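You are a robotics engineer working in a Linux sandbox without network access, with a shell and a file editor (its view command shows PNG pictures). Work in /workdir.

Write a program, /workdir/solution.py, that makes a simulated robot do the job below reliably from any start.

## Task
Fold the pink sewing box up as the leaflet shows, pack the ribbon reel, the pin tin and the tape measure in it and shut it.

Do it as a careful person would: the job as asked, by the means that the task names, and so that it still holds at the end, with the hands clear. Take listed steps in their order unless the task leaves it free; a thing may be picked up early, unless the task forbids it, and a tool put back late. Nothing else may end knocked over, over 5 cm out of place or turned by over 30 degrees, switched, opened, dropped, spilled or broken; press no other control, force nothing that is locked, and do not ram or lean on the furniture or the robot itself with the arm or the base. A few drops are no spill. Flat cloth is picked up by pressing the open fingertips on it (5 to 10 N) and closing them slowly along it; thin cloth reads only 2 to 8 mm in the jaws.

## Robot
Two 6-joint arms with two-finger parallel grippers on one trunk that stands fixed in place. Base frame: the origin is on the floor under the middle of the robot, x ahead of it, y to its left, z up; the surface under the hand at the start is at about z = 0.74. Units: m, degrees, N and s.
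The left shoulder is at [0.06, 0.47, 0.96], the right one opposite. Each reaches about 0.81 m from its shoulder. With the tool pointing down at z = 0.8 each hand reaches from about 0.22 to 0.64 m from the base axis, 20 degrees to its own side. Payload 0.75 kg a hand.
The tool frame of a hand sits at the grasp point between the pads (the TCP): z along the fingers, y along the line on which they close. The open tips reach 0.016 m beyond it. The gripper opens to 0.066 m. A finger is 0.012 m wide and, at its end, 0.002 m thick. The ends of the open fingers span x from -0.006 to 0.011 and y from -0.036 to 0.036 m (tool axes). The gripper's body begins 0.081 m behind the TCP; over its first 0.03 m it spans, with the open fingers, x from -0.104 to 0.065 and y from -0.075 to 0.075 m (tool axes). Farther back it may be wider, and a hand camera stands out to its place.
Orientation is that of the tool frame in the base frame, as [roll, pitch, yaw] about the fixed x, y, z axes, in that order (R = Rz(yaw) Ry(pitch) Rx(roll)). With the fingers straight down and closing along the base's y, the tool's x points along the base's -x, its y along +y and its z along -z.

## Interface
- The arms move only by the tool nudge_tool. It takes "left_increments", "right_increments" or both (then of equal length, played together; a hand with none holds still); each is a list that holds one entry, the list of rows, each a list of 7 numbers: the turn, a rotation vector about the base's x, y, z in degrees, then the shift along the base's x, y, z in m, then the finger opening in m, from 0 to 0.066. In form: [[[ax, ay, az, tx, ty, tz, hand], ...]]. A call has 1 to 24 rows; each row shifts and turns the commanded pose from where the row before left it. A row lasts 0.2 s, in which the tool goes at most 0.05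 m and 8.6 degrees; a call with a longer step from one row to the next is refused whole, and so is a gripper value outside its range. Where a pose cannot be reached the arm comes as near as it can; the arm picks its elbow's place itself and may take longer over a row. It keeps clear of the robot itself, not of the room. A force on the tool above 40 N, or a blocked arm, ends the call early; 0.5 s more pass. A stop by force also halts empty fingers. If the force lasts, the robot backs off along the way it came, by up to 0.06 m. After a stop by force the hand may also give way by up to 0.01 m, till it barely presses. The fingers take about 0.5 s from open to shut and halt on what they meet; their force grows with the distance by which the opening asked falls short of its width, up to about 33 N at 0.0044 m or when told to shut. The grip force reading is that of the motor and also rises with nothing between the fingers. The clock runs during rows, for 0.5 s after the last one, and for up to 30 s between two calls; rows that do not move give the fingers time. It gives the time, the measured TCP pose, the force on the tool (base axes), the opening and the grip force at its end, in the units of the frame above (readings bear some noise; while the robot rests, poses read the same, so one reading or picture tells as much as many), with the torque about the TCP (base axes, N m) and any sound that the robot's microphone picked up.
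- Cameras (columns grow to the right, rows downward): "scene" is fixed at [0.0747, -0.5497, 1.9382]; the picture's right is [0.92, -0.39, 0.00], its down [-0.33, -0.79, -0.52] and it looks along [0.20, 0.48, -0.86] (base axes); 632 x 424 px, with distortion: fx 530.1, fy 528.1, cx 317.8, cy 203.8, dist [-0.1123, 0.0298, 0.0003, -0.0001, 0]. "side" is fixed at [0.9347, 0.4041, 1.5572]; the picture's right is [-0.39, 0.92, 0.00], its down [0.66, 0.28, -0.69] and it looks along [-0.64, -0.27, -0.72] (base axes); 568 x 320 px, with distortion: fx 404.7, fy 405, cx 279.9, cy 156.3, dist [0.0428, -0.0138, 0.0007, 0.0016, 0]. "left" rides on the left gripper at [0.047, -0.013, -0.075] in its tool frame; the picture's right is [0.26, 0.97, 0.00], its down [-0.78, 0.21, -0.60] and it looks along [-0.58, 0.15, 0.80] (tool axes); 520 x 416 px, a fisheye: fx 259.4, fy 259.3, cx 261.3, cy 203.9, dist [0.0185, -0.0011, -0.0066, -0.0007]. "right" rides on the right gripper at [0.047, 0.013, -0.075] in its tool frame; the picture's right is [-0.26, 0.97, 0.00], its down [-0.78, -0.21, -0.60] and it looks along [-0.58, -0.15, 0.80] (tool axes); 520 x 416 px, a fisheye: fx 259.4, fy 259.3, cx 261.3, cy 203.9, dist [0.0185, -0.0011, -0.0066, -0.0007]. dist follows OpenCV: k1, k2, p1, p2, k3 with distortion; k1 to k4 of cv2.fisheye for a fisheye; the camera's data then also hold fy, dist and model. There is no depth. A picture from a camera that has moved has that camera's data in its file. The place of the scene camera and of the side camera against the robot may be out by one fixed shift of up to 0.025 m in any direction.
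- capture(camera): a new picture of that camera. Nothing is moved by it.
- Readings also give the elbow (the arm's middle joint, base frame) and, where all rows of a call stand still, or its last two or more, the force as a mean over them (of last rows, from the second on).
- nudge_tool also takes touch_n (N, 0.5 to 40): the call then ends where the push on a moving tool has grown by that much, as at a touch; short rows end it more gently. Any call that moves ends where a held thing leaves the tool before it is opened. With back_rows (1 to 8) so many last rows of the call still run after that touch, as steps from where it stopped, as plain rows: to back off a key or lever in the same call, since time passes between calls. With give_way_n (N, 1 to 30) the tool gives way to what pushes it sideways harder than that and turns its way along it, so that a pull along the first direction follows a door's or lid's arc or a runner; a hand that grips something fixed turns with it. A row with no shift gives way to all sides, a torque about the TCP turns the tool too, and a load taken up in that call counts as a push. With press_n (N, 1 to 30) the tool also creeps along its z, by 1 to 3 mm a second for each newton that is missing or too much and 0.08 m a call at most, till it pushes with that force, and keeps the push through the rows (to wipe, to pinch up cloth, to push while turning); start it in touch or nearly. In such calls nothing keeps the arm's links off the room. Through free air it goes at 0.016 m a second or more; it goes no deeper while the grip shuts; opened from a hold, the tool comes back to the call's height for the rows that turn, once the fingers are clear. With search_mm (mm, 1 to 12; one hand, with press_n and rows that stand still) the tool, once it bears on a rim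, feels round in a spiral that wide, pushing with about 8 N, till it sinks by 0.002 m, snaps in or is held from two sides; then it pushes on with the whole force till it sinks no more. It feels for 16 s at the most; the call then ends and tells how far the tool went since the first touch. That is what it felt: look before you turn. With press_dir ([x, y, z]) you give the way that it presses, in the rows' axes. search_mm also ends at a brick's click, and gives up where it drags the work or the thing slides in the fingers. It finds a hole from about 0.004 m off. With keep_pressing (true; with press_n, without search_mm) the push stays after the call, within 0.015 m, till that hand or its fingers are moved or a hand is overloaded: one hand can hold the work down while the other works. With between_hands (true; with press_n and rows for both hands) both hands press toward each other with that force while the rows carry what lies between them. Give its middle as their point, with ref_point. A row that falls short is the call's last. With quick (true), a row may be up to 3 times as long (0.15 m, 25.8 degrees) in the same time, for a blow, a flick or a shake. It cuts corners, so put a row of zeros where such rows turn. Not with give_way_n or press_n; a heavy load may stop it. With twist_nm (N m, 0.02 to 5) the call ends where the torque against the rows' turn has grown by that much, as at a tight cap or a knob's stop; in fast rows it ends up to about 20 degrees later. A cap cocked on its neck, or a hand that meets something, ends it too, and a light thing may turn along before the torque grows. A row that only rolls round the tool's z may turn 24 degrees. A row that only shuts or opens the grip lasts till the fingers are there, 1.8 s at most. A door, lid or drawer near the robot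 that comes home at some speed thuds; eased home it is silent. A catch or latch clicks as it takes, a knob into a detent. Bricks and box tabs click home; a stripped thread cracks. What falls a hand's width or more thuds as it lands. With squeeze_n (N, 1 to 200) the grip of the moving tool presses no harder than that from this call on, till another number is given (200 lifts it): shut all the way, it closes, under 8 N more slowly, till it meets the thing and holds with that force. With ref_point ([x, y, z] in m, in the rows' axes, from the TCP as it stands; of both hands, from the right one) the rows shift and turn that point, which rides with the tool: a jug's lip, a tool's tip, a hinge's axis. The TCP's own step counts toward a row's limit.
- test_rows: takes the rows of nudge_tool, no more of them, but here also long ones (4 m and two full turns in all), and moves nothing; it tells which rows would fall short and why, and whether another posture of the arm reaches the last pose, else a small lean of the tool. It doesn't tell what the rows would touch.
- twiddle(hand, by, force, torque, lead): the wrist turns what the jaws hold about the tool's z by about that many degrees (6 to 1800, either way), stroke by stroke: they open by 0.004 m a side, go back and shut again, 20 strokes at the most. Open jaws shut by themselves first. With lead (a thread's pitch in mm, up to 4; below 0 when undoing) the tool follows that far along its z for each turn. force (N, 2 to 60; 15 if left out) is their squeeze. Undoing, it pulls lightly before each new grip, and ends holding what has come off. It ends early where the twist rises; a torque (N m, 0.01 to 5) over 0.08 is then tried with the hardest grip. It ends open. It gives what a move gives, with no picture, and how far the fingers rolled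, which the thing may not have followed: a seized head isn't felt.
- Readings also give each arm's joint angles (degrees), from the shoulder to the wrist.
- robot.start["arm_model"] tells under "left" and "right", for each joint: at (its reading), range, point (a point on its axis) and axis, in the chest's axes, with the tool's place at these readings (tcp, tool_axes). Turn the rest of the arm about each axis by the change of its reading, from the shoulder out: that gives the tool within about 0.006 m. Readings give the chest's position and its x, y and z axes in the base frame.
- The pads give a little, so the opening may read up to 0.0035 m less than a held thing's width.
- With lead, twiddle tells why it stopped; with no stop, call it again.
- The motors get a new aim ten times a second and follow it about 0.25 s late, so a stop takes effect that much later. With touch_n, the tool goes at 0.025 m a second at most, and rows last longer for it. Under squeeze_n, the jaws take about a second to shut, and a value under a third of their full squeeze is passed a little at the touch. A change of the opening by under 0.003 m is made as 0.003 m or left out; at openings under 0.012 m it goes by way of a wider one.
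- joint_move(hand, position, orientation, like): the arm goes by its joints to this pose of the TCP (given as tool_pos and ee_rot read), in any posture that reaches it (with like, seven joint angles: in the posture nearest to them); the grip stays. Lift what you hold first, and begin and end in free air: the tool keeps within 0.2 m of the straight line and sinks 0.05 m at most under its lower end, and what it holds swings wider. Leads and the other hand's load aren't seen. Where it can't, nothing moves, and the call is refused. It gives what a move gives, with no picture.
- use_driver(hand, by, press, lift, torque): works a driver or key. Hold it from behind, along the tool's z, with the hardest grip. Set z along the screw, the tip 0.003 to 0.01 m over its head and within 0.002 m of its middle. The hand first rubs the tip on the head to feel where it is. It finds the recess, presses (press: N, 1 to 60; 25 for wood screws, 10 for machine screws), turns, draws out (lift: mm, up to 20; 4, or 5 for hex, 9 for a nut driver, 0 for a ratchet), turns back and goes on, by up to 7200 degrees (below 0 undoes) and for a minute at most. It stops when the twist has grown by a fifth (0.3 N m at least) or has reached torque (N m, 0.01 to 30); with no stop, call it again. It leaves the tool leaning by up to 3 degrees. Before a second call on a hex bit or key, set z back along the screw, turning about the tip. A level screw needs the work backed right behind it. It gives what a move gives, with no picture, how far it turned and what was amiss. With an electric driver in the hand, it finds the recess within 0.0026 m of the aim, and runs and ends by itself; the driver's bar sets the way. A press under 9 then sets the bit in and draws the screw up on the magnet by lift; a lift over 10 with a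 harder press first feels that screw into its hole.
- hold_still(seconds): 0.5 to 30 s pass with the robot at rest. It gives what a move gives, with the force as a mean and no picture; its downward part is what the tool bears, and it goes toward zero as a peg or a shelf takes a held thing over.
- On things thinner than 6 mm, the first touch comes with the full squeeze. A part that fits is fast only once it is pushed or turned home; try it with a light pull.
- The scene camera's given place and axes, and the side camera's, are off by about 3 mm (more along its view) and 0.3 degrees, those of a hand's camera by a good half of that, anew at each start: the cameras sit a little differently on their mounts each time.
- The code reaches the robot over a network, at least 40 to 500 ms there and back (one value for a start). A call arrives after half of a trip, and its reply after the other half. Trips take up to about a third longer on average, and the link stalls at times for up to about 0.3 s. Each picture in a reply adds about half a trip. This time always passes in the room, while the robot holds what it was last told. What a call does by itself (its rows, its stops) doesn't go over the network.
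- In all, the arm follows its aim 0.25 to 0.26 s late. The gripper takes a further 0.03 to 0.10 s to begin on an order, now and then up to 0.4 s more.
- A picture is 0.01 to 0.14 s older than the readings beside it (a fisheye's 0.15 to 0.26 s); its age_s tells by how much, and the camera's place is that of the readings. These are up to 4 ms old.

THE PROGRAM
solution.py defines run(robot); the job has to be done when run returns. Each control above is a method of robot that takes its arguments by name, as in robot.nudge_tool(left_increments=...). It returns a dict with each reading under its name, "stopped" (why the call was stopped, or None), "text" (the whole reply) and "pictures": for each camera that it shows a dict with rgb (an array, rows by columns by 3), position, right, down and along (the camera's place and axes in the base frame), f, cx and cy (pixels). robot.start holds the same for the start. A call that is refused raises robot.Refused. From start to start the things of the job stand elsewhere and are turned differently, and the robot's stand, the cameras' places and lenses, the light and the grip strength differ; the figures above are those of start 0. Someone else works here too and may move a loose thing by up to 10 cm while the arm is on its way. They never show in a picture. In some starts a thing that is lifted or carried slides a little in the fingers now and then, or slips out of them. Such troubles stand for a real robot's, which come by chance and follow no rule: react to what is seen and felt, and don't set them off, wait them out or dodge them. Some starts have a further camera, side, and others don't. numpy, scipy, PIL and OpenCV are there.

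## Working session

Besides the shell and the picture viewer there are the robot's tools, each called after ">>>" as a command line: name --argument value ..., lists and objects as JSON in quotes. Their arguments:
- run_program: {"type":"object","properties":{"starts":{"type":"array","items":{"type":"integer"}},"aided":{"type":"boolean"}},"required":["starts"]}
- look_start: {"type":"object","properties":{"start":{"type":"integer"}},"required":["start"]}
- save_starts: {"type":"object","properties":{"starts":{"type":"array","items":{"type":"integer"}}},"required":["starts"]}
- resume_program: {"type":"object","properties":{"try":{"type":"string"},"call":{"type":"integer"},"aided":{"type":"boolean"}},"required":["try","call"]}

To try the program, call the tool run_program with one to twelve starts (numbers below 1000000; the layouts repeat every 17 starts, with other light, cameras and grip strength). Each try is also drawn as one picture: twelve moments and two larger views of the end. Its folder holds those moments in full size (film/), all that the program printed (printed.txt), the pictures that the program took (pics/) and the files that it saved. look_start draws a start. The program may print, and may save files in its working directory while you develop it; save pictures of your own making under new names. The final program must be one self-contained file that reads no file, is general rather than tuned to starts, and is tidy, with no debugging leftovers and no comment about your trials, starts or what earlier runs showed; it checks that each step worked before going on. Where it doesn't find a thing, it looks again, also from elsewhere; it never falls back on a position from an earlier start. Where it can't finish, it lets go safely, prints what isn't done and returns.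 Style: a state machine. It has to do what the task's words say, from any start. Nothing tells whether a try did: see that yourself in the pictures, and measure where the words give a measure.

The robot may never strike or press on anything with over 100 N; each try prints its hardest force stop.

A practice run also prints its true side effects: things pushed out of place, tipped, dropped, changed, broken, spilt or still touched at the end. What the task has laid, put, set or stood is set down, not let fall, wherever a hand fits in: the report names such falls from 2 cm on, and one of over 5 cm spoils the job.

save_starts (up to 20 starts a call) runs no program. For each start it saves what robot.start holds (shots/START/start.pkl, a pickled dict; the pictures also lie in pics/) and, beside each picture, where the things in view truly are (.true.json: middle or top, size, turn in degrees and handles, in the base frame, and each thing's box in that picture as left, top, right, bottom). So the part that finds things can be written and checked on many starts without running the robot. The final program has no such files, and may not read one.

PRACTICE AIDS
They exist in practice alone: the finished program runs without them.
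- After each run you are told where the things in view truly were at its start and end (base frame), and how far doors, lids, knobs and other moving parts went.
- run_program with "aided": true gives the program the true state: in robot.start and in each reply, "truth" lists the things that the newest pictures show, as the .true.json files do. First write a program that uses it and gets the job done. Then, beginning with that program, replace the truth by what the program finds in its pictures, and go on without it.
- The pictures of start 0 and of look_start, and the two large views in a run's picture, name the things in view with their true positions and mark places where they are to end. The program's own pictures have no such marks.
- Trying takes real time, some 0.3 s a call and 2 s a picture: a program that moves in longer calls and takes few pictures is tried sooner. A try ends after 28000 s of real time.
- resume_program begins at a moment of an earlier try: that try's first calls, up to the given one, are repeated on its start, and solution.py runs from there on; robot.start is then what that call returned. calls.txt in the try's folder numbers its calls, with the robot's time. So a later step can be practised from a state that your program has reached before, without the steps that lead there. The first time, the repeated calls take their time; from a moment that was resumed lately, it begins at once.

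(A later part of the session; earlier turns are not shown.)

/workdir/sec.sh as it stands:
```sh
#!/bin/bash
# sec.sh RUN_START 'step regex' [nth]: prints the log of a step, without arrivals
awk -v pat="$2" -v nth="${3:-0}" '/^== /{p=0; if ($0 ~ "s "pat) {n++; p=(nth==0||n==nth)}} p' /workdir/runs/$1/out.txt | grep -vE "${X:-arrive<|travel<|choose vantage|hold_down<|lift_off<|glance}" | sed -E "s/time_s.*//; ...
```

```bash
cd /workdir; for s in 3 7 9 13 14; do echo "### $s"; ./sec.sh 041_start$s front | grep LOOK | grep -o "d([^)]*) fr[^s]*"; S='s/ s\+:.*//' ./sec.sh 041_start$s knee | grep -v "^=="; done
```

```text
### 3
d(1 1 0.3) fr:49/46 to:15/3 in:0/18 
   choose knee:1373 left [10 35 -1] 9 straight 
  309 538s knee:1376 |L [12 -131 77] e[2 -1 2] F[6 -16 -4] w59.8 ||
  310 540s grip_card<knee:1377 |L [12 -130 77] e[2 0 2] F[-2 4 3] w1.8 || fr:50 to:10 in:31 s-:84
  312 547s knee:1379 |L [12 -104 35] e[2 6 -8] F[2 -4 5] w1.8 || box+[0 32 0] fr:5 in:108
  313 551s knee:1380 |L [-4 -130 91] e[3 -1 2] F[5 -14 -4] w39.8 || box+[1 -14 0] fr:25 to:3 in:60
  LOOK 13 v106 share 0.86  (393 150 3.0) d(1 1 0.0) fr:20/25 to:60/3 in:6/60
### 7
d(-2 -1 0.1) fr:50/47 to:13/12 in:0/6 
   choose knee:1373 left [0 10 1] 11 straight 
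  400 664s knee:1376 |L [1 -131 75] e[1 -1 0] F[10 -18 -3] w60.0 ||
  401 666s grip_card<knee:1377 |L [0 -130 76] e[0 0 1] F[7 -12 0] w1.8 || box+[-1 2 0] fr:50 to:24 in:15
  403 673s knee:1379 |L [1 -105 37] e[1 5 -6] F[2 -3 6] w1.8 || box+[2 21 0] fr:4 to:106
  404 677s knee:1380 |L [-5 -130 93] e[0 -1 -1] F[-1 2 -6] w39.8 || box+[-1 -10 0] fr:25 to:59 in:7
  LOOK 21 v162 share 0.90  (383 154 -0.9) d(-3 -2 0.1) fr:25/25 to:61/59 in:6/7
### 9
d(2 -2 0.3) fr:49/48 to:6/7 
   choose knee:1373 left [0 10 1] 8 straight 
  278 455s knee:1376 |L [1 -135 75] e[1 -3 3] F[9 -18 -3] w59.8 ||
  279 457s grip_card<knee:1377 |L [0 -131 72] e[0 2 0] F[-1 0 4] w3.1 || box+[-4 11 2] fr:38 to:22 in:22
  281 463s knee:1379 |L [0 -106 37] e[0 4 -5] F[2 -3 5] w1.9 || box+[2 14 -2] fr:5 in:99
  282 467s knee:1380 |L [-3 -130 96] e[2 -1 2] F[0 0 -6] w40.0 || box+[2 -11 0] fr:26 to:10 in:55
  LOOK 12 v102 share 0.87  (373 148 1.6) d(2 -2 0.6) fr:24/26 to:58/10 in:6/55
### 13
d(-7 -1 -0.3) fr:49/49 
   choose knee:1373 left [10 35 -1] 7 straight 
  309 567s knee:1376 |L [12 -136 70] e[2 -2 0] F[6 -16 -4] w60.1 ||
  310 569s grip_card<knee:1377 |L [13 -136 76] e[3 -2 7] F[1 -5 -1] w2.3 || box+[-2 2 1] fr:44 to:18 in:26
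  312 576s knee:1379 |L [10 -104 35] e[0 6 -8] F[2 -5 5] w2.0 || box+[1 28 -1] fr:3 to:16 in:106
  313 581s knee:1380 |L [-7 -130 88] e[0 -1 0] F[7 -13 -4] w39.9 || box+[1 -10 -1] fr:24 to:7 in:59
  LOOK 14 v113 share 0.90  (371 144 -0.6) d(-8 -2 0.4) fr:20/24 to:60/7 in:6/59
### 14
d(7 -8 0.0) fr:51/47 to:12/9 in:0/12 
   choose knee:1373 left [0 15 1] 8 straight 
  284 539s knee:1376 |L [1 -130 77] e[1 -1 2] F[10 -19 -2] w60.1 ||
  285 542s grip_card<knee:1377 |L [1 -129 79] e[1 0 3] F[8 -12 0] w1.9 || box+[1 2 0] fr:50 to:17 in:22
  287 549s knee:1379 |L [0 -103 36] e[0 6 -6] F[3 -3 5] w1.9 || box+[-1 29 0] fr:4 to:20 in:101
  288 553s knee:1380 |L [-6 -127 93] e[1 2 0] F[5 -7 -4] w39.9 || box+[0 -12 0] fr:25 to:10 in:54
  LOOK 13 v103 share 0.86  (405 149 -0.0) d(7 -9 -0.0) fr:23/25 to:56/10 in:6/54
```

```bash
cd /workdir && python3 - <<'EOF'
import re,glob
for f in sorted(glob.glob('runs/0[0-2]*/out.txt')+glob.glob('runs/0[01]*/printed.txt')):
    rows=[]
    for l in open(f):
        m=dict(re.findall(r"'(fw|wt|iw|lfe|rfe|ls|rs)': ([-0-9.]+)",l))
        if float(m.get('fw',0))>75 and float(m.get('wt',0))+float(m.get('iw',0))<150: rows.append(l.split()[0][:8]+' '+'/'.join('%.0f'%float(m.get(k,0)) for k in ('fw','wt','iw'))+' s'+'/'.join('%.0f'%float(m.get(k,0)) for k in ('ls','rs')))
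    if rows: print(f[5:8],' | '.join(rows[:12]))
EOF
for s in 3 13; do S='s/\|L [^|]*//' ./sec.sh 041_start$s front | grep -v LOOK; done
```

```text
027 95 89/22/11 s80/74 | up 79/15/7 s80/74 | over 97/24/6 s75/74 | down 98/14/6 s71/73 | down2 106/6/1 s66/66 | 14 99/5/0 s66/66 | 0 89/6/2 s66/66
028 95 88/23/9 s80/74 | up 92/80/7 s87/86 | down 92/75/16 s88/88 | down2 92/78/15 s89/90 | 14 91/87/7 s92/91
== call 240 405s ears front ear 
   choose ears:1300 right [50 -107 45] 4 shoulder 
   choose ears:1300 right [10 -122 0] 13 reach 
  251 424s ears:1309 |R [71 -64 35] e[1 0 -1] F[-10 -10 5] w0.0 || s+:77 f+:143
  253 433s ears:1312 |R [68 -121 100] e[0 1 0] F[-2 -1 -5] w0.0 || f+:85
  257 443s ears:1309 |R [-64 -68 40] e[6 -2 2] F[-9 -18 3] w0.0 || s-:92 f-:140
  259 452s ears:1312 |R [-67 -126 102] e[5 1 2] F[-2 -2 -6] w0.0 || s-:86 f-:82
== call 278 478s front 
   choose __init__<front:1339 right [[0 -200] 24 16 -90] 11 straight 
  290 497s land<front:1342 |R [7 -179 18] e[2 2 6] F[-12 -12 12] w66.0 ||
  291 499s bear_on<front:1344 |R [5 -166 18] e[0 5 1] F[-7 -22 7] w66.0 ||
  292 503s front:1345 |R [6 -145 63] e[0 17 13] F[0 -8 -3] w66.0 || to:15 in:39
  293 505s front:1346 |R [10 -174 20] e[4 5 2] F[1 0 3] w66.0 || to:3 in:18
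  294 507s front:1348 |R [4 -157 18] e[-2 7 1] F[-7 -9 4] w66.0 ||
  296 516s front:1349 |R [7 -43 108] e[1 4 0] F[-10 -18 0] w66.0 || fr:89 to:9 in:27 f+:90 f-:90
  297 518s front:1351 |R [12 -160 80] e[6 6 3] F[9 11 -4] w66.0 || fr:46 to:3 in:18 f+:85 f-:82
== call 243 429s ears front ear 
   choose ears:1300 right [40 -147 0] 10 reach 
   choose ears:1300 right [10 -102 0] 14 stand 
  252 449s ears:1309 |R [71 -68 36] e[3 -3 0] F[-6 -11 4] w0.0 || s+:78 f+:138
  254 458s ears:1312 |R [69 -126 97] e[1 -2 -3] F[-1 -2 -6] w0.0 || f+:81
  258 468s ears:1309 |R [-64 -67 38] e[2 1 1] F[-8 -17 2] w0.0 || s-:92 f-:144
  260 477s ears:1312 |R [-72 -127 99] e[0 1 -1] F[-1 -1 -7] w0.0 || s-:83 f-:85
== call 279 505s front 
   choose __init__<front:1339 right [[0 -200] 24 8 -90] 17 straight 
  290 523s land<front:1342 |R [6 -181 18] e[0 -1 6] F[-6 -7 11] w66.0 ||
  291 526s bear_on<front:1344 |R [-1 -167 19] e[-7 3 1] F[-7 -17 6] w66.0 ||
  292 530s front:1345 |R [-4 -148 57] e[-9 15 8] F[0 0 -8] w66.0 ||
  293 532s front:1346 |R [3 -179 18] e[-3 0 0] F[-8 -9 6] w65.7 ||
  294 534s front:1348 |R [5 -167 18] e[-1 -3 0] F[-5 -12 8] w66.0 ||
  296 543s front:1349 |R [5 -52 105] e[-1 -4 -3] F[-10 -20 -1] w66.0 || fr:91 to:11 in:9 s+:83 f+:96 f-:96
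  297 546s front:1351 |R [5 -167 79] e[-1 0 1] F[8 10 -4] w66.0 || fr:49 to:1 in:1 f+:81 f-:85
```

```bash
cd /workdir && X='zzz' ./sec.sh 041_start7 pack; grep -E "^==|!!" runs/041_start7/out.txt | cut -c1-60 | sed -n '9,24p'; X='travel<|choose vantage|lift_off<|glance|hold_down<ears.* \|' S='s/ w[0-9.]+//g' ./sec.sh 041_start7 "ears back" 1 | tail -8
```

```text
== call 524 906s pack ribbon reel 
  525 910s ease<let_go<pack:1573 |R [1 -92 23] e[0 0 0] F[-10 -9 4] w8.4 ||
  526 913s let_go<pack:1573 |R [-8 -90 101] e[0 1 1] F[1 0 -5] w28.4 || in:96
  527 915s travel<park<pack:1574 |L [52 295 269] e[2 -1 -1] F[10 -7 3] w66.0 ||
   choose vantage<seek<pack:1575 right [0 -178 0] 97 wrist 
  528 918s travel<seek<pack:1575 |R [-104 -413 225] e[0 -1 -1] F[10 1 0] w66.0 ||
  find ribbon reel v203 [ 436. -366.    0.] truth (array([ 440., -366.,  753.]), 130.0, 0)
   choose plan_carry<pack:1577 right [-195 32 43 -20 180] 13 things 
  530 922s arrive<pack:1577 |R [-62 -413 71] e[-2 -1 -1] F[2 0 3] w66.0 ||
  531 923s arrive<pack:1577 |R [-60 -413 73] e[0 0 0] F[5 2 -6] w66.0 ||
  find ribbon reel v204 None truth (array([ 440., -366.,  753.]), 130.0, 0)
   !! FAULT pack ribbon reel the ribbon reel is not where it was [1580]
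== call 155 268s slide [385. 135.   3.]
== call 167 286s slide [385. 135.   3.]
== call 181 304s ears back ear 
   !! STOP 199 time_s: 344.5 | left_tool_pos: [0.3251, 0.249
   !! FAULT ears back ear stopped in row 13 (left hand): the
== call 199 344s recover 
== call 209 358s slide [385. 135.   3.]
== call 222 377s slide [385. 135.   3.]
== call 234 393s slide [385. 135.   3.]
== call 247 409s slide [385. 135.   3.]
== call 260 425s slide [385. 135.   3.]
== call 272 440s slide [385. 135.   3.]
== call 285 456s slide [385. 135.   3.]
== call 297 471s slide [385. 135.   3.]
== call 310 488s ears back ear 
== call 332 528s ears front ear 
  193 324s arrive<ears:1308 |L [133 113 27] e[-1 1 -1] F[-11 6 2] |R [-1 -55 12] e[1 2 1] F[10 10 18] ||
  194 328s ears:1309 |L [67 64 35] e[-1 1 0] F[-9 10 3] |R [-1 -55 12] e[1 2 1] F[9 9 17] || b+:151
  196 338s ears:1312 |L [67 126 98] e[-2 0 -2] F[-1 0 -7] |R [-1 -55 12] e[1 1 1] F[9 8 18] || s+:83 b+:89
  197 340s arrive<ears:1308 |L [-130 119 29] e[-1 1 0] F[2 -2 6] |R [-1 -55 12] e[1 1 1] F[7 10 18] ||
  198 341s arrive<ears:1308 |L [-129 117 29] e[-1 -1 0] F[-5 6 4] |R [-1 -55 12] e[1 1 1] F[8 9 19] ||
   !! STOP 199 
  199 344s ears:1309 |L [-55 120 31] e[0 0 0] F[3 -6 -1] |R [8 -65 14] e[10 -8 3] F[-6 -7 2] || box+[32 -15 -2] s-:93 b-:14
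   !! FAULT ears back ear stopped in row 13 (left hand)
```

```bash
cd /workdir && wc -l src/*.py && cat src/d_job.py
```

```text
  477 src/a_base.py
  351 src/b_sight.py
  261 src/c_bench.py
  721 src/d_job.py
 1810 total
# ---------------------------------------------------------------- the steps

EDGE_HAND = {FAR: 'left', NEAR: 'right'}
EAR_GOAL = {'back ear': 85, 'front ear': 74}
# Where each notion goes in the box, and the azimuth toward which the hand then leans.
BERTHS = {'ribbon reel': (43, -20, 195), 'pin tin': (-34, -25, 185), 'tape measure': (-10, 38, 235)}
CLOSED_FINGERS = np.array([(x * (6 + 21 * min(z / 57, 1)), y * (2 + 24 * min(z / 57, 1)), -z)
                           for z in range(0, 60, 2) for x in (-1, 1) for y in (-1, 0, 1)])


class Job(Bench):
    """Each state of the machine is a method. Card springs back, so creases are folded well past their goal."""

    def __init__(self, robot):
        super().__init__(robot)
        self.tries, self.done = Counter(), set()
        self.goal = self.settled = self.carried = None

    def calibrate(self):
        """Finds the flat blank and looks at it from several poses with both hands."""
        cameras = self.cameras = Cameras(self.rig)
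        match, self.box = find_box([cameras.view(name) for name in cameras.fixed], Box((0.42, 0.15, 0)), 0.24, 50)
        ahead = np.clip(self.box.place[0], 0.38, 0.44) - 0.4
        tour = {'left': [(0.36, 0.30, 0.24, 5, 120, -10), (0.36, 0.24, 0.16, 35, 110, 0),
                         (0.36, 0.18, 0.18, 25, 150, 50), (0.38, 0.28, 0.18, 20, 90, 170)],
                'right': [(0.36, -0.10, 0.22, 20, -120, 0), (0.36, -0.06, 0.14, 35, -115, -55),
                          (0.36, -0.16, 0.16, 35, -100, 30), (0.33, -0.20, 0.26, 10, -130, -10)]}
        aside = np.clip(self.box.place[1] - 0.13, 0, 0.1)
        for number, stops in enumerate(zip(*tour.values())):
            self.rig.move({hand: [dict(p=np.array([x + ahead, y + aside, TABLE + z]), R=WORLD.leaning(*lean), gap=OPEN)]
                           for hand, (x, y, z, *lean) in zip(tour, stops)}, step=0.04, turn=8, still=2)
            if number == 0:
                match, self.box = find_box([cameras.view(name) for name in (*HANDS, *cameras.fixed)], self.box, 0.15, 30)
                if match < 0.4:
                    raise Fault('the flat box was not found')
            for hand in HANDS:
                self.box = cameras.sight(hand, self.box)
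        if not cameras.agree():
            raise Fault('the views of the flat box do not agree')
        self.homes['box'] = self.box.place
        self.park(*HANDS)
        cameras.settle_fixed(self.box)

    def seek(self, names, middle, reach):
        """Looks for things round a place with the right hand, from other places too if it must."""
        missing = list(names)
        for aside, azimuth in (((0, 0), 200), ((0.08, 0.05), 240), ((-0.06, -0.06), 160), ((0, 0.15), 240)):
            target = np.array([*np.clip(middle[:2] + aside, (0.3, -0.45), (0.56, 0.12)), TABLE])
            self.travel({'right': self.vantage('right', target, azimuth - self.box.place[2], 0.33)})
            view = self.cameras.view('right')
            found = {name: find_thing(name, view, middle, reach) for name in missing}
            self.places.update({name: place for name, place in found.items() if place is not None})
            missing = [name for name in missing if found[name] is None]
            if not missing:
                return
        raise Fault(f'not found: {", ".join(missing)}')

    def survey(self):
        """Finds the notions and the tray that they lie on."""
        self.seek(NOTIONS, np.array([0.43, -0.25]), 0.26)
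        self.seek(['tray'], np.mean([self.places[name] for name in NOTIONS], axis=0), 0.06)
        self.homes['tray'] = self.places['tray']

    def station(self, step, *details):
        """Where both arms can work on the box in a step, and how many mm it needs free in front of its middle.

        The box keeps to the stretch of table where it was found.
        """
        x = self.homes['box'][0]
        if step in ('crease', 'side'):
            return np.array([np.clip(0.375, x - 0.04, x + (0.015 if details == (FAR,) else 0.06)), 0.125, 10]), 212
        if step in ('ears', 'square', 'front', 'knee') and ('wrap',) not in self.done:
            return np.array([np.clip(0.385, x - 0.09, max(x + 0.012, 0.36)), 0.135, 3]), 228
        return np.array([np.clip(0.395, x - 0.08, x + 0.035), 0.05, 15]), 160

    def crowding(self, place, front, tray):
        """How far the box would have to give way to the tray."""
        points = footprint('tray', tray)
        for shift in np.arange(0, 0.25, 0.005):
            u, v, _ = np.abs(Box(place + [0, shift, 0]).local(points)).T
            if not ((u < 100) & (v < front) | (u < 155) & (v < front - 55)).any():
                break
        return np.array([0, shift, 0])

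    def drag(self):
        """Drags the tray to its goal under the open fingertips of the right hand."""
        riding = ['tray'] + [name for name in NOTIONS if name not in self.packed]
        self.seek(riding, self.places['tray'], 0.15)
        tray, change = Box(self.places['tray']), (self.goal - self.places['tray']) * [1, 1, 0]

        def pose(v, tilt, turn):
            return tip_at(tray.at(0, v, TRAY_FLOOR / MM), tray.leaning(tilt, tray.toward('right') + turn),
                          0, 6 * (tilt > 0), gap=OPEN)

        options = [(0.05 * abs(v) + 0.1 * tilt + 0.01 * abs(turn), v, tilt, turn)
                   for v in (0, -42, 42, -85, 85) for tilt in (0, 10, 20, 30) for turn in range(-90, 91, 15)]
        way = pose(*self.room('right', skip=['tray']).choose(
            options, lambda *option: [pose(*option), shifted(pose(*option), change + 0.04 * UP)]))
        self.arrive('right', shifted(way, 0.03 * UP))
        self.tow('right', [way, shifted(way, change)])
        self.seek(riding, tray.place + change, 0.15)

    def clear(self):
        """Pushes the shut box off the place where the tray belongs."""
        way = (self.goal - self.box.place)[1] / MM + 8

        def pose(tilt, v):
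            return tip_at(self.box.at(0, v - 98, 22), self.box.leaning(tilt, -90), 0, -6, gap=OPEN)

        tilt, = self.room('right', skip=[*PANELS.keys() - {'base'}, *NOTIONS]).choose(
            [(0.1 * tilt, tilt) for tilt in range(28, 53, 4)], lambda tilt: [pose(tilt, -15), pose(tilt, way)])
        self.arrive('right', pose(tilt, -15))
        self.move('right', pose(tilt, way), pose(tilt, way - 20), step=0.008)
        self.box = self.box.moved([*self.box.at(0, way, 0)[:2], self.box.place[2]])
        self.places = {'tray': self.places['tray']}
        self.look()

    def slide(self):
        """Drags the box to its goal under the open fingertips of the left hand."""
        box, change = self.box, self.goal - self.box.place
        end, lag = box.moved(self.goal), np.clip(0.6 * change[2], -7, 7)  # the box turns less than the fingers
        spots = [(0, 0)] + [spot for spot in ((0, -60), (30, 200), (30, 290))
                            if abs(change[2]) > 6 and min(box.at(*spot, 0)[0], end.at(*spot, 0)[0]) > 0.27]

        def pose(spot, tilt, turn, part):
            there = box.moved(box.place + part * change)
            lean = bearing(*(SHOULDER['left'] - box.at(*spot, 0))[:2]) - box.place[2] + turn + part * lag
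            return tip_at(there.at(*spot, CARD), there.leaning(tilt, lean), 0, 6 * (tilt > 0), gap=0.06)

        options = [(20 - 100 * length(end.at(*spot, 0) - box.at(*spot, 0)) + 0.1 * tilt + 0.04 * abs(turn), spot, tilt, turn)
                   for spot in spots for tilt in range(0, 46, 5) for turn in range(-60, 61, 15)]
        stance = self.room('left', skip=PANELS.keys() - {'base'}).choose(
            options, lambda *stance: [pose(*stance, part) for part in (0, 1)])
        self.park('right')
        self.arrive('left', shifted(pose(*stance, 0), 0.014 * UP))
        self.glance('left')
        self.tow('left', [pose(*stance, part) for part in np.linspace(0, 1, 5)])
        self.box = end
        self.look()

    def side_edge(self, k, track):
        self.park(EDGE_HAND[k])
        return Edge(self, EDGE_HAND[k], [(141 * k, v * k) for v in (20, 40, 60)], 90 - 90 * k, 16, track,
                    [(name, k) for name in ('side', 'front ear', 'back ear')])

    def crease(self, k):
        """Lifts edge k while the opposite side is held down. That side then stands a little off the table."""
        width = 232.5
        edge = self.side_edge(k, [(10, 0), (-28, 110)])
        self.hold_down(OTHER[edge.hand], [(-110 * k, edge.stance[0][1])], 0.008, edge.poses, 20)
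        edge.land()
        edge.bear_on(8)
        edge.move(*[edge.arc(width, angle, width, 8, step=0.005) for angle in (3, 7, 12)],
                  *[edge.arc(width, angle, width, 8, step=0.008) for angle in (16, 20, 24, 28)], dict(rows=8))
        edge.move(*[edge.arc(width, angle, width, 4, step=0.015) for angle in (22, 15, 8)],
                  edge.at(10, 28, force=SLACK), edge.at(10, 110), brace=0)
        self.lift_off(OTHER[edge.hand])
        self.look({('side', -k): 8})

    def side(self, k):
        """Slips a fingertip under a side and folds it over."""
        width, begin = SIDE_HEIGHT, self.box.angles['side', k]
        edge = self.side_edge(k, [(10, 0), (-45, 38), (-84, 18), (-23, 120)])
        spots = [(-k * u, -k * v) for u, v in ((0, 50), (25, 50), (10, 70), (25, 70), (45, 70))]
        self.hold_down(OTHER[edge.hand], spots, 0.03, edge.poses, 20, [{('side', k): angle} for angle in (90, 120, 150)])
        if begin < 45:
            edge.land()
            edge.move(edge.at(10, 0, force=-2 * UP), edge.at(-5, 0, step=0.003, force=-3 * edge.outward - UP), brace=3.5)
            edge.move(*[edge.arc(width, *stop, step=0.005) for stop in ((15, 43, 6, 2), (30, 41, 5, 3), (45, 38, 3, 3))])
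        else:
            self.arrive(edge.hand, edge.arc(width, begin - 25, 45, 0))
        edge.move(*[edge.arc(width, angle, 36, inward, 4, step=0.007)
                    for angle, inward in ((60, 2), (75, 1), (90, 0), (110, 0), (125, 0), (135, 0))], brace=2)
        for angle in range(141, 160, 3):
            s, z = edge.now()
            if bearing(s + width, z - CARD / 2) > 140 + 0.12 * edge.stance[2]:
                break
            edge.move(edge.arc(width, angle, 38, 0, 6, step=0.004), dict(rows=2))
        self.rig.wait(7)
        edge.move(*[edge.arc(width, angle, 38, 0, step=0.012) for angle in (140, 125, 100, 75, 60)],
                  edge.at(-23, 70), edge.at(-23, 110), brace=0)
        self.lift_off(OTHER[edge.hand])
        self.box = self.box.folded({('front ear', k): -8, ('back ear', k): -8})
        self.look({('side', k): 84})

    def on_ear(self, ear, tool, angle, **more):
        """Waypoint with the closed fingertips against the back of an ear that stands at the angle."""
        k, end, side = ear[1], np.sign(PANELS[ear][2][1]), PANELS[ear][0]
        box = self.box.folded({side: self.box.angles[side] - 3 * (angle > 90), ear: angle})
        axes = box.frame(ear)[1]
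        fingers = CLOSED_FINGERS @ tool.T @ axes
        depth = fingers[(k * fingers[:, 0] < 17) & (end * fingers[:, 1] < 17), 2].max()
        return dict(p=box.on(ear, 121.5 * k, 133.2 * end, 0) - depth * MM * axes[:, 2], R=tool, gap=0, **more)

    def ears(self, kind):
        """Sweeps the two ears at one end of the box inward."""
        hand, end = ('left', 1) if kind == 'back ear' else ('right', -1)
        furthest = (153 if hand == 'left' else 142) + 4 * (self.tries['ears', kind] > 1)
        ears = [ear for ear in both(kind) if self.box.angles[ear] < EAR_GOAL[kind]]
        behind = {ear: self.box.angles[ear] - (20 if self.box.angles[ear] > 40 else 28) for ear in ears}
        tools, poses = {}, []
        self.park(hand)
        for ear in ears:
            def sweep(*lean):
                return [self.on_ear(ear, self.box.leaning(*lean), angle) for angle in (behind[ear], 60, furthest)]

            options = [(0.1 * abs(tilt - 12) + 0.02 * abs(turn) + 0.01 * abs(roll), tilt, self.box.toward(hand) + turn, roll)
                       for tilt in range(0, 51, 5) for turn in range(-60, 61, 15) for roll in (0, 45, -45)]
            poses += sweep(*self.room(hand, skip=[ear, PANELS[ear][0]]).choose(options, sweep))
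            tools[ear] = poses[-1]['R']
        held = OTHER[hand] in self.busy
        if not held:
            spots = [(u, -end * v) for u, v in ((0, 45), (0, 60), (20, 45), (-20, 45), (0, 30), (-20, 75))]
            self.hold_down(OTHER[hand], spots, 0.04, poses, 18, [dict.fromkeys(ears, angle) for angle in (90, 120, 150)])
        for ear, tool in tools.items():
            begin = self.box.angles[ear]
            self.arrive(hand, self.on_ear(ear, tool, behind[ear]))
            self.move(hand, *[self.on_ear(ear, tool, angle) for angle in np.linspace(begin, furthest, 11)], step=0.012)
            self.rig.wait(6)
            back = [self.on_ear(ear, tool, angle) for angle in np.linspace(furthest, 55, 5)]
            self.move(hand, *back, raised(back[-1], CLEAR))
        if not held:
            self.lift_off(OTHER[hand])
        self.look(dict.fromkeys(ears, 88))

    def square(self, k):
        """Pinches a side that leans out and sets it upright."""
        side = ('side', k)
        begin = self.box.angles[side]

        def pose(v, tilt, flip, angle, back=0, **more):
            return self.box.folded({side: angle}).pinch(side, 116 * k, v, -90 - k * (90 - tilt), flip, back, **more)

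        options = [(0.1 * abs(tilt - 15) + 0.02 * abs(v), v, tilt, flip)
                   for v in (0, -30, 30) for tilt in range(0, 36, 5) for flip in (1, -1)]
        grip = self.room('left', skip=[side]).choose(options, lambda *grip: [pose(*grip, a, gap=0.035) for a in (begin, 96)])
        self.arrive('left', pose(*grip, begin, 40, gap=0.035))
        self.move('left', pose(*grip, begin), step=0.012)
        self.grip_card('left')
        self.move('left', pose(*grip, 96, force=-4 * UP, rows=3), still=3)
        self.move('left', pose(*grip, 88, force=SLACK), dict(gap=0.035, rows=3), pose(*grip, 88, 40))
        self.look({side: 86})

    def front(self):
        """Creases the front wall, slips a finger under its edge and lifts it upright."""
        width = 104
        self.park('right')
        edge = Edge(self, 'right', [(0, -200.5), (-15, -200.5)], -90, 24, [(10, 0), (-20, 60), (-118, 88)],
                    FRONT + both('front ear'))
        self.hold_down('left', [(0, 20), (0, 40), (0, 60)], 0.04, edge.poses, 20)
        edge.land()
        if self.box.angles['front'] < 6:
            edge.bear_on(10)
            edge.move(*[edge.arc(width, angle, width, 10, step=0.004) for angle in (5, 10, 15, 18)], dict(rows=6))
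            edge.move(*[edge.arc(width, angle, width, 3, step=0.012) for angle in (14, 10)],
                      edge.at(14, 14, force=SLACK), edge.at(12, 0, force=-2 * UP, step=0.005), brace=2)
        edge.move(edge.at(-3, 0, step=0.003, force=-3 * edge.outward - UP))
< truncated lines 264-439 >
...(*grip)[0], step=0.015)
        self.grip_card('left')
        self.move('left', *twist(*grip), dict(rows=15), turn=7)
        self.move('left', pose(*grip, 98, 0.5), pose(*grip, 72, 0), dict(gap=0.02, rows=3), pose(*grip, 72, 0, 35), turn=8)
        self.look({'flap': 70, 'back': angles['back']})

    def plan_carry(self, name):
        """The grasp of a notion, the place in the box that it goes to, and the hand's pose there."""
        place, width = self.places[name], NOTIONS[name]
        inside = np.abs(self.box.local(np.array([*place[:2], TABLE]))).max() < 90
        on_tray = np.linalg.norm(footprint('tray', self.places['tray'])[:, :2] - place[:2], axis=1).min() < 0.01
        floor = CARD * MM if inside else TRAY_FLOOR * on_tray
        height = (5 + 0.7 * self.touch['right']) * MM
        others = cKDTree(np.reshape([point[:2] for other in self.packed
                                     for point in footprint(other, self.places[other])], (-1, 2)))
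        toward = bearing(*(SHOULDER['right'][:2] - place[:2]))
        round_one = len(THINGS[name][2]) == 1
        leans = toward + np.arange(-90, 91, 30) if round_one else place[2] + np.array([0, 180])

        def grasp(lean, tilt):
            return dict(p=np.array([*place[:2], TABLE + floor + height]), R=WORLD.leaning(tilt, lean), gap=OPEN)

        def drop(u, v, lean, tilt):
            return dict(p=self.box.at(u, v, CARD) + height * UP, R=self.box.leaning(tilt, lean), gap=width + 0.01)

        def berth(u, v, lean):
            return np.array([*self.box.at(u, v, 0)[:2], self.box.place[2] + lean])

        def fits(*spot):
            """Whether it lies clear there of the other notions and of the way of the wings and the flap."""
            points = footprint(name, berth(*spot))
            u, v, _ = self.box.local(points).T
            return np.abs(u).max() < 78 and -60 < v.min() and v.max() < 82 and others.query(points[:, :2])[0].min() > 0.004

        def poses(lean, tilt, *spot):
            return [shifted(way, rise * UP) for way in (drop(*spot, tilt), grasp(lean, tilt)) for rise in (0, 0.065)]

        spots = [(5 * (owner != name) + 0.15 * np.hypot(du, dv) + 0.04 * abs(turn), u + du, v + dv, facing + turn)
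                 for owner, (u, v, facing) in BERTHS.items()
                 for du in (0, -6, 6) for dv in (0, -6, 8) for turn in range(-45, 31, 15)]
        options = [(cost + 0.1 * abs(tilt - 12) + 1 - cos(lean - toward), lean, tilt, *spot)
                   for cost, *spot in spots if fits(*spot) for tilt in range(0, 37, 4) for lean in leans]
        lean, tilt, *spot = self.room('right', skip=[name, 'tray']).choose(options, poses, 7)
        return grasp(lean, tilt), berth(*spot), drop(*spot, tilt)

    def pack(self, name):
        """Takes a notion and sets it down in the box."""
        width = NOTIONS[name]
        if 'right' in self.busy:
            self.let_go('right')
        self.park('left')
        self.seek([name], self.places[name], 0.14 if self.tries['pack', name] == 1 else 0.4)
        for _ in range(4):
            self.arrive('right', shifted(self.plan_carry(name)[0], 0.06 * UP))
            before, seen = self.places[name], find_thing(name, self.cameras.view('right'), self.places[name], 0.12)
            if seen is None:
                raise Fault(f'the {name} is not where it was')
            self.places[name] = seen
            if length(seen[:2] - before[:2]) < 0.012:
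                break
        grasp, berth, drop = self.plan_carry(name)
        self.go('right', shifted(grasp, 0.025 * UP), step=0.015)
        self.move('right', grasp, step=0.006, still=1)
        if self.arms['right'].error()[2] > 0.007:
            raise Fault(f'the fingers did not get down beside the {name}')
        self.move('right', dict(gap=0), still=2, squeeze_n=22)

        def check_grip():
            if not -0.008 < self.rig.opening('right') - width < 0.008:
                raise Fault(f'the {name} is not in the hand')

        check_grip()
        self.carried = grasp = dict(grasp, gap=0)
        drop = dict(drop, gap=0)
        self.move('right', shifted(grasp, 0.012 * UP, step=0.006), shifted(grasp, 0.035 * UP), step=0.012, laden=True)
        check_grip()
        arm, path = self.arms['right'], []
        postures = np.linspace(*[arm.solve(way['p'] + 0.05 * UP, way['R']) for way in (grasp, drop)], 16)
        for q, place in zip(postures, np.linspace(grasp['p'], drop['p'], 16)):
            place[2] = drop['p'][2] + np.interp(np.abs(self.box.local(place)).max(), [165, 215], [0.066, 0.036])
            path.append(dict(p=place, R=arm.pose(q)[1]))
        self.move('right', *path, laden=True)
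        self.carried = drop
        self.go('right', shifted(drop, 0.012 * UP), step=0.015, laden=True)
        self.move('right', shifted(drop, -0.002 * UP, force=-2 * UP), step=0.004, still=2, laden=True)
        check_grip()
        self.move('right', dict(gap=width + 0.01, force=SLACK), still=2, squeeze_n=200)
        self.carried, self.places[name] = None, berth
        self.lift_off('right')
        seen = find_thing(name, self.cameras.view('right'), berth, 0.03)
        if seen is not None:
            self.places[name] = seen
        if seen is None or length(seen[:2] - berth[:2]) > 0.02:
            raise Fault(f'the {name} is not in its place')
        self.packed.append(name)

    def athwart(self, out, tilt):
        """Attitude that closes along v, the wrist leaning out toward the lid's side and tilted toward the robot."""
        return about(-self.box.axes[:, 0], out) @ self.box.leaning(tilt, 180)

    def shut(self):
        """The left hand pushes the lid over while the right one bears on the front wall."""
        if 'right' in self.busy:
            self.let_go('right')
        self.look()
        spring, ajar = self.box.angles['lid'], 66
        begin = self.box.angles['back'] + spring

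        def push(u, out, tilt, angle, **more):
            back = min(angle - spring, 90)
            box = self.box.folded({'back': back, 'lid': angle - back})
            if angle < 113 - out:
                point = box.on('lid', u, 329, 0) - 0.025 * box.axes @ [0, sin(out - 23), cos(out - 23)]
            else:
                point = box.on('lid', u, np.interp(angle, [100, 150], [304, 246]), 0)
            return tip_at(point + 0.002 * box.axes[:, 1], self.athwart(out, tilt), 0, 6 * (tilt > 0), gap=0, **more)

        def pushes(*stance):
            return [push(*stance, angle) for angle in (begin - 8, max(begin, 90), max(begin, 120), 90 + ajar)]

        def stop(u, out, tilt):
            point = self.box.at(u, -92.5, 53 + self.touch['right'])
            return tip_at(point, self.athwart(-out, tilt), 0, 6 * (tilt > 0), gap=0)

        options = [(0.2 * abs(out - 42) + 0.05 * abs(tilt - 15) + 0.03 * u, u, out, tilt)
                   for u in (0, 20, 40) for out in (36, 42, 48) for tilt in range(0, 41, 5)]
        stance = self.room('left', skip=LID).choose(options, pushes)
        options = [(0.2 * abs(out - 48) + 0.03 * abs(tilt - 10) - 0.03 * u, u, out, tilt)
                   for u in (0, -20) for out in (44, 48, 52) for tilt in range(0, 41, 5)]
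        way = stop(*self.room('right', pushes(*stance)[2:], FRONT + both('front ear')).choose(
            options, lambda *option: [stop(*option)]))
        behind = self.box.axes[:, 1]
        self.arrive('left', shifted(push(*stance, begin - 3), 0.03 * behind))
        self.arrive('right', shifted(way, 0.012 * UP))
        self.move('right', dict(way, step=0.004), dict(force=-14 * UP, rows=2), still=1)
        self.move('left', *[push(*stance, angle) for angle in np.linspace(begin - 3, 90 + ajar, 24)], step=0.015, still=1)
        if length(self.arms['left'].error()) > 0.01:
            raise Fault('the wings did not go in')
        self.box = self.box.folded({'back': 90, 'lid': ajar})
        self.tuck(stance[2])
        self.box = self.box.folded({'lid': 90, 'flap': 90})
        self.look({'lid': 90})

    def tuck(self, left_tilt):
        """The right hand takes the lid's front corner between its fingers, bends the flap in and presses it home."""
        box, behind, lift = self.box, self.box.axes[:, 1], self.touch['right'] * MM * UP
        ajar = box.angles['lid']

        def on_lid(lid):
            return box.folded({'lid': lid}).on('lid', 0, 307, -0.5) + lift

        def on_flap(lid, flap):
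            return box.folded({'lid': lid, 'flap': flap}).on('flap', 0, 354, 0) + lift

        def wide(tilt, lid, **more):
            tool = self.athwart(-16, tilt)
            return tip_at(on_lid(lid), tool, OPEN / 2 / MM * np.sign(tool[:, 1] @ behind), 6 * (tilt > 0), gap=OPEN, **more)

        def span(tilt, upper, lower, **more):
            tool = self.athwart(-bearing((upper - lower) @ behind, upper[2] - lower[2]), tilt)
            return tip_at((upper + lower) / 2, tool, 0, 6 * (tilt > 0), gap=length(upper - lower), **more)

        def backstop(v, z):
            return tip_at(box.at(0, v, z), self.athwart(22, left_tilt), 0, 6 * (left_tilt > 0))

        tilt, = self.room('right', [self.arms['left'].waypoint()], LID).choose(
            [(0.05 * tilt, tilt) for tilt in range(0, 51, 5)],
            lambda tilt: [shifted(wide(tilt, ajar - 8), -0.05 * behind), wide(tilt, ajar - 8), wide(tilt, ajar + 4)])
        here, ready = self.arms['right'].waypoint(), wide(tilt, ajar - 5)
        self.move('right', dict(force=SLACK, rows=2), shifted(here, -0.05 * here['R'][:, 2]),
                  shifted(ready, 0.02 * UP - 0.05 * behind), shifted(ready, 0.01 * UP), ready,
                  wide(tilt, ajar + 4, step=0.008), still=1)
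        self.go('left', shifted(self.arms['left'].waypoint(), 0.025 * UP), backstop(130, 80), backstop(125, 32),
                dict(backstop(101, 32), step=0.008))
        bends = [span(tilt, on_lid(ajar + 4), on_flap(ajar + 4, flap), force=newtons * behind)
                 for flap, newtons in ((box.angles['flap'], 0), (88, 2), (108, 4))]
        self.rig.move({'right': bends, 'left': [dict(force=-4 * behind, rows=8)]}, step=0.005, turn=4, still=1)
        self.move('right', *[span(tilt, on_lid(lid), on_flap(lid, 108)) for lid in (74, 78, 82.5)], step=0.006, still=1)
        outside = box.at(0, -108, 56) + lift
        self.rig.move({'right': [span(tilt, on_lid(83), outside, force=SLACK, rows=3),
                                 span(tilt, on_lid(90), outside, force=-6 * UP, step=0.004), dict(force=-12 * UP, rows=2)],
                       'left': [dict(force=SLACK, rows=3)]}, still=15)
        self.move('left', backstop(125, 40))
        self.lift_off('right')

    def recover(self):
        """Sets down what is carried, takes both hands off the work and looks at it afresh."""
        carried, self.carried, self.settled = self.carried, None, None
        if carried and self.rig.opening('right') > 0.01:
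            self.move('right', *self.route('right', carried)[:2], dict(carried, step=0.008))
        for hand in HANDS:
            self.let_go(hand)
        if ('calibrate',) in self.done:
            self.look()


# ---------------------------------------------------------------- the state machine

MOST_TRIES = {'slide': 14, 'recover': 12, 'pack': 6}


def next_step(job):
    """The first step of the leaflet that is still to do, judged by what was last seen; None when all are done."""
    def wanting(state, angle, needed, wished):
        """Whether a crease falls short: of what is needed, or after one try of what is wished."""
        return angle < needed or angle < wished and job.tries[state] < 2

    for state in (('calibrate',), ('survey',)):
        if state not in job.done:
            return state
    angles = job.box.angles
    if ('wrap',) not in job.done:
        for k in (NEAR, FAR):
            if ('crease', k) not in job.done:
                return 'crease', k
        for k in (FAR, NEAR):
            if angles['front ear', k] < 50 and angles['back ear', k] < 50 and wanting(('side', k), angles['side', k], 70, 78):
                return 'side', k
        for kind, goal in EAR_GOAL.items():
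            if angles['front'] < 15 and wanting(('ears', kind), min(angles[ear] for ear in both(kind)), 65, goal):
                return 'ears', kind
        for k in (FAR, NEAR):
            if angles['front'] < 15 and angles['side', k] < 82 and not job.tries['square', k]:
                return 'square', k
        if angles['top'] + angles['inner'] < 35:
            return ('knee',) if angles['front'] > 28 else ('front',)
        return ('wrap',)
    if angles['back'] + angles['lid'] < 28:
        if wanting(('ears', 'back ear'), min(angles[ear] for ear in both('back ear')), 78, EAR_GOAL['back ear']):
            return 'ears', 'back ear'
        return ('back',)
    if angles['back'] + angles['lid'] < 80:
        for k in (FAR, NEAR):
            if angles['flap'] < 30 and wanting(('wing', k), angles['wing', k], 70, 80):
                return 'wing', k
        if angles['flap'] < 45:
            return ('flap',)
    for name in NOTIONS:
        if name not in job.packed:
            return 'pack', name
    return ('shut',) if angles['back'] + angles['lid'] < 175 else None


def next_state(job):
    """The next step, or first a move of the tray or the box that makes room for it; last, the tray goes back."""
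    state = next_step(job)
    if ('survey',) not in job.done:
        return state
    tray, home = job.places['tray'], job.homes['tray']
    if state is None:
        if length((tray - home)[:2]) < 0.02 or ('drag',) not in job.done:
            return None
        shift = job.crowding(job.box.place, 102, home)
        job.goal = job.box.place + shift if shift.any() else home
        return ('clear',) if shift.any() else ('drag',)
    if ('wrap',) in job.done:
        return state
    shift = np.max([job.crowding(*job.station(step), tray) for step in ('side', 'front', 'wrap')], axis=0)
    if shift[1] > 0.032:
        job.goal = tray - shift + [0, 0.01, 0]
        return ('drag',)
    place, front = job.station(*state)
    job.goal = place + job.crowding(place, front, tray)
    miss = job.goal - job.box.place
    leeway = 1.6 if np.array_equal(job.goal, job.settled) else 1
    if length(miss[:2]) > 0.014 * leeway or abs(miss[2]) > 4 * leeway:
        job.settled = None
        return ('slide',)
    job.settled = job.goal
    return state


def run(robot):
    job = Job(robot)
    state = next_state(job)
    while state is not None:
        step, *details = state
        job.tries[state] += 1
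        if job.tries[state] > MOST_TRIES.get(step, 4):
            print('Not finished. The first step that is not done:', *next_step(job))
            return
        try:
            getattr(job, step)(*details)
            job.done.add(state)
            state = next_state(job)
        except Fault as fault:
            print(f'{step}: {fault}')
            state = ('recover',)
    print('The box is folded, packed and shut.')
```

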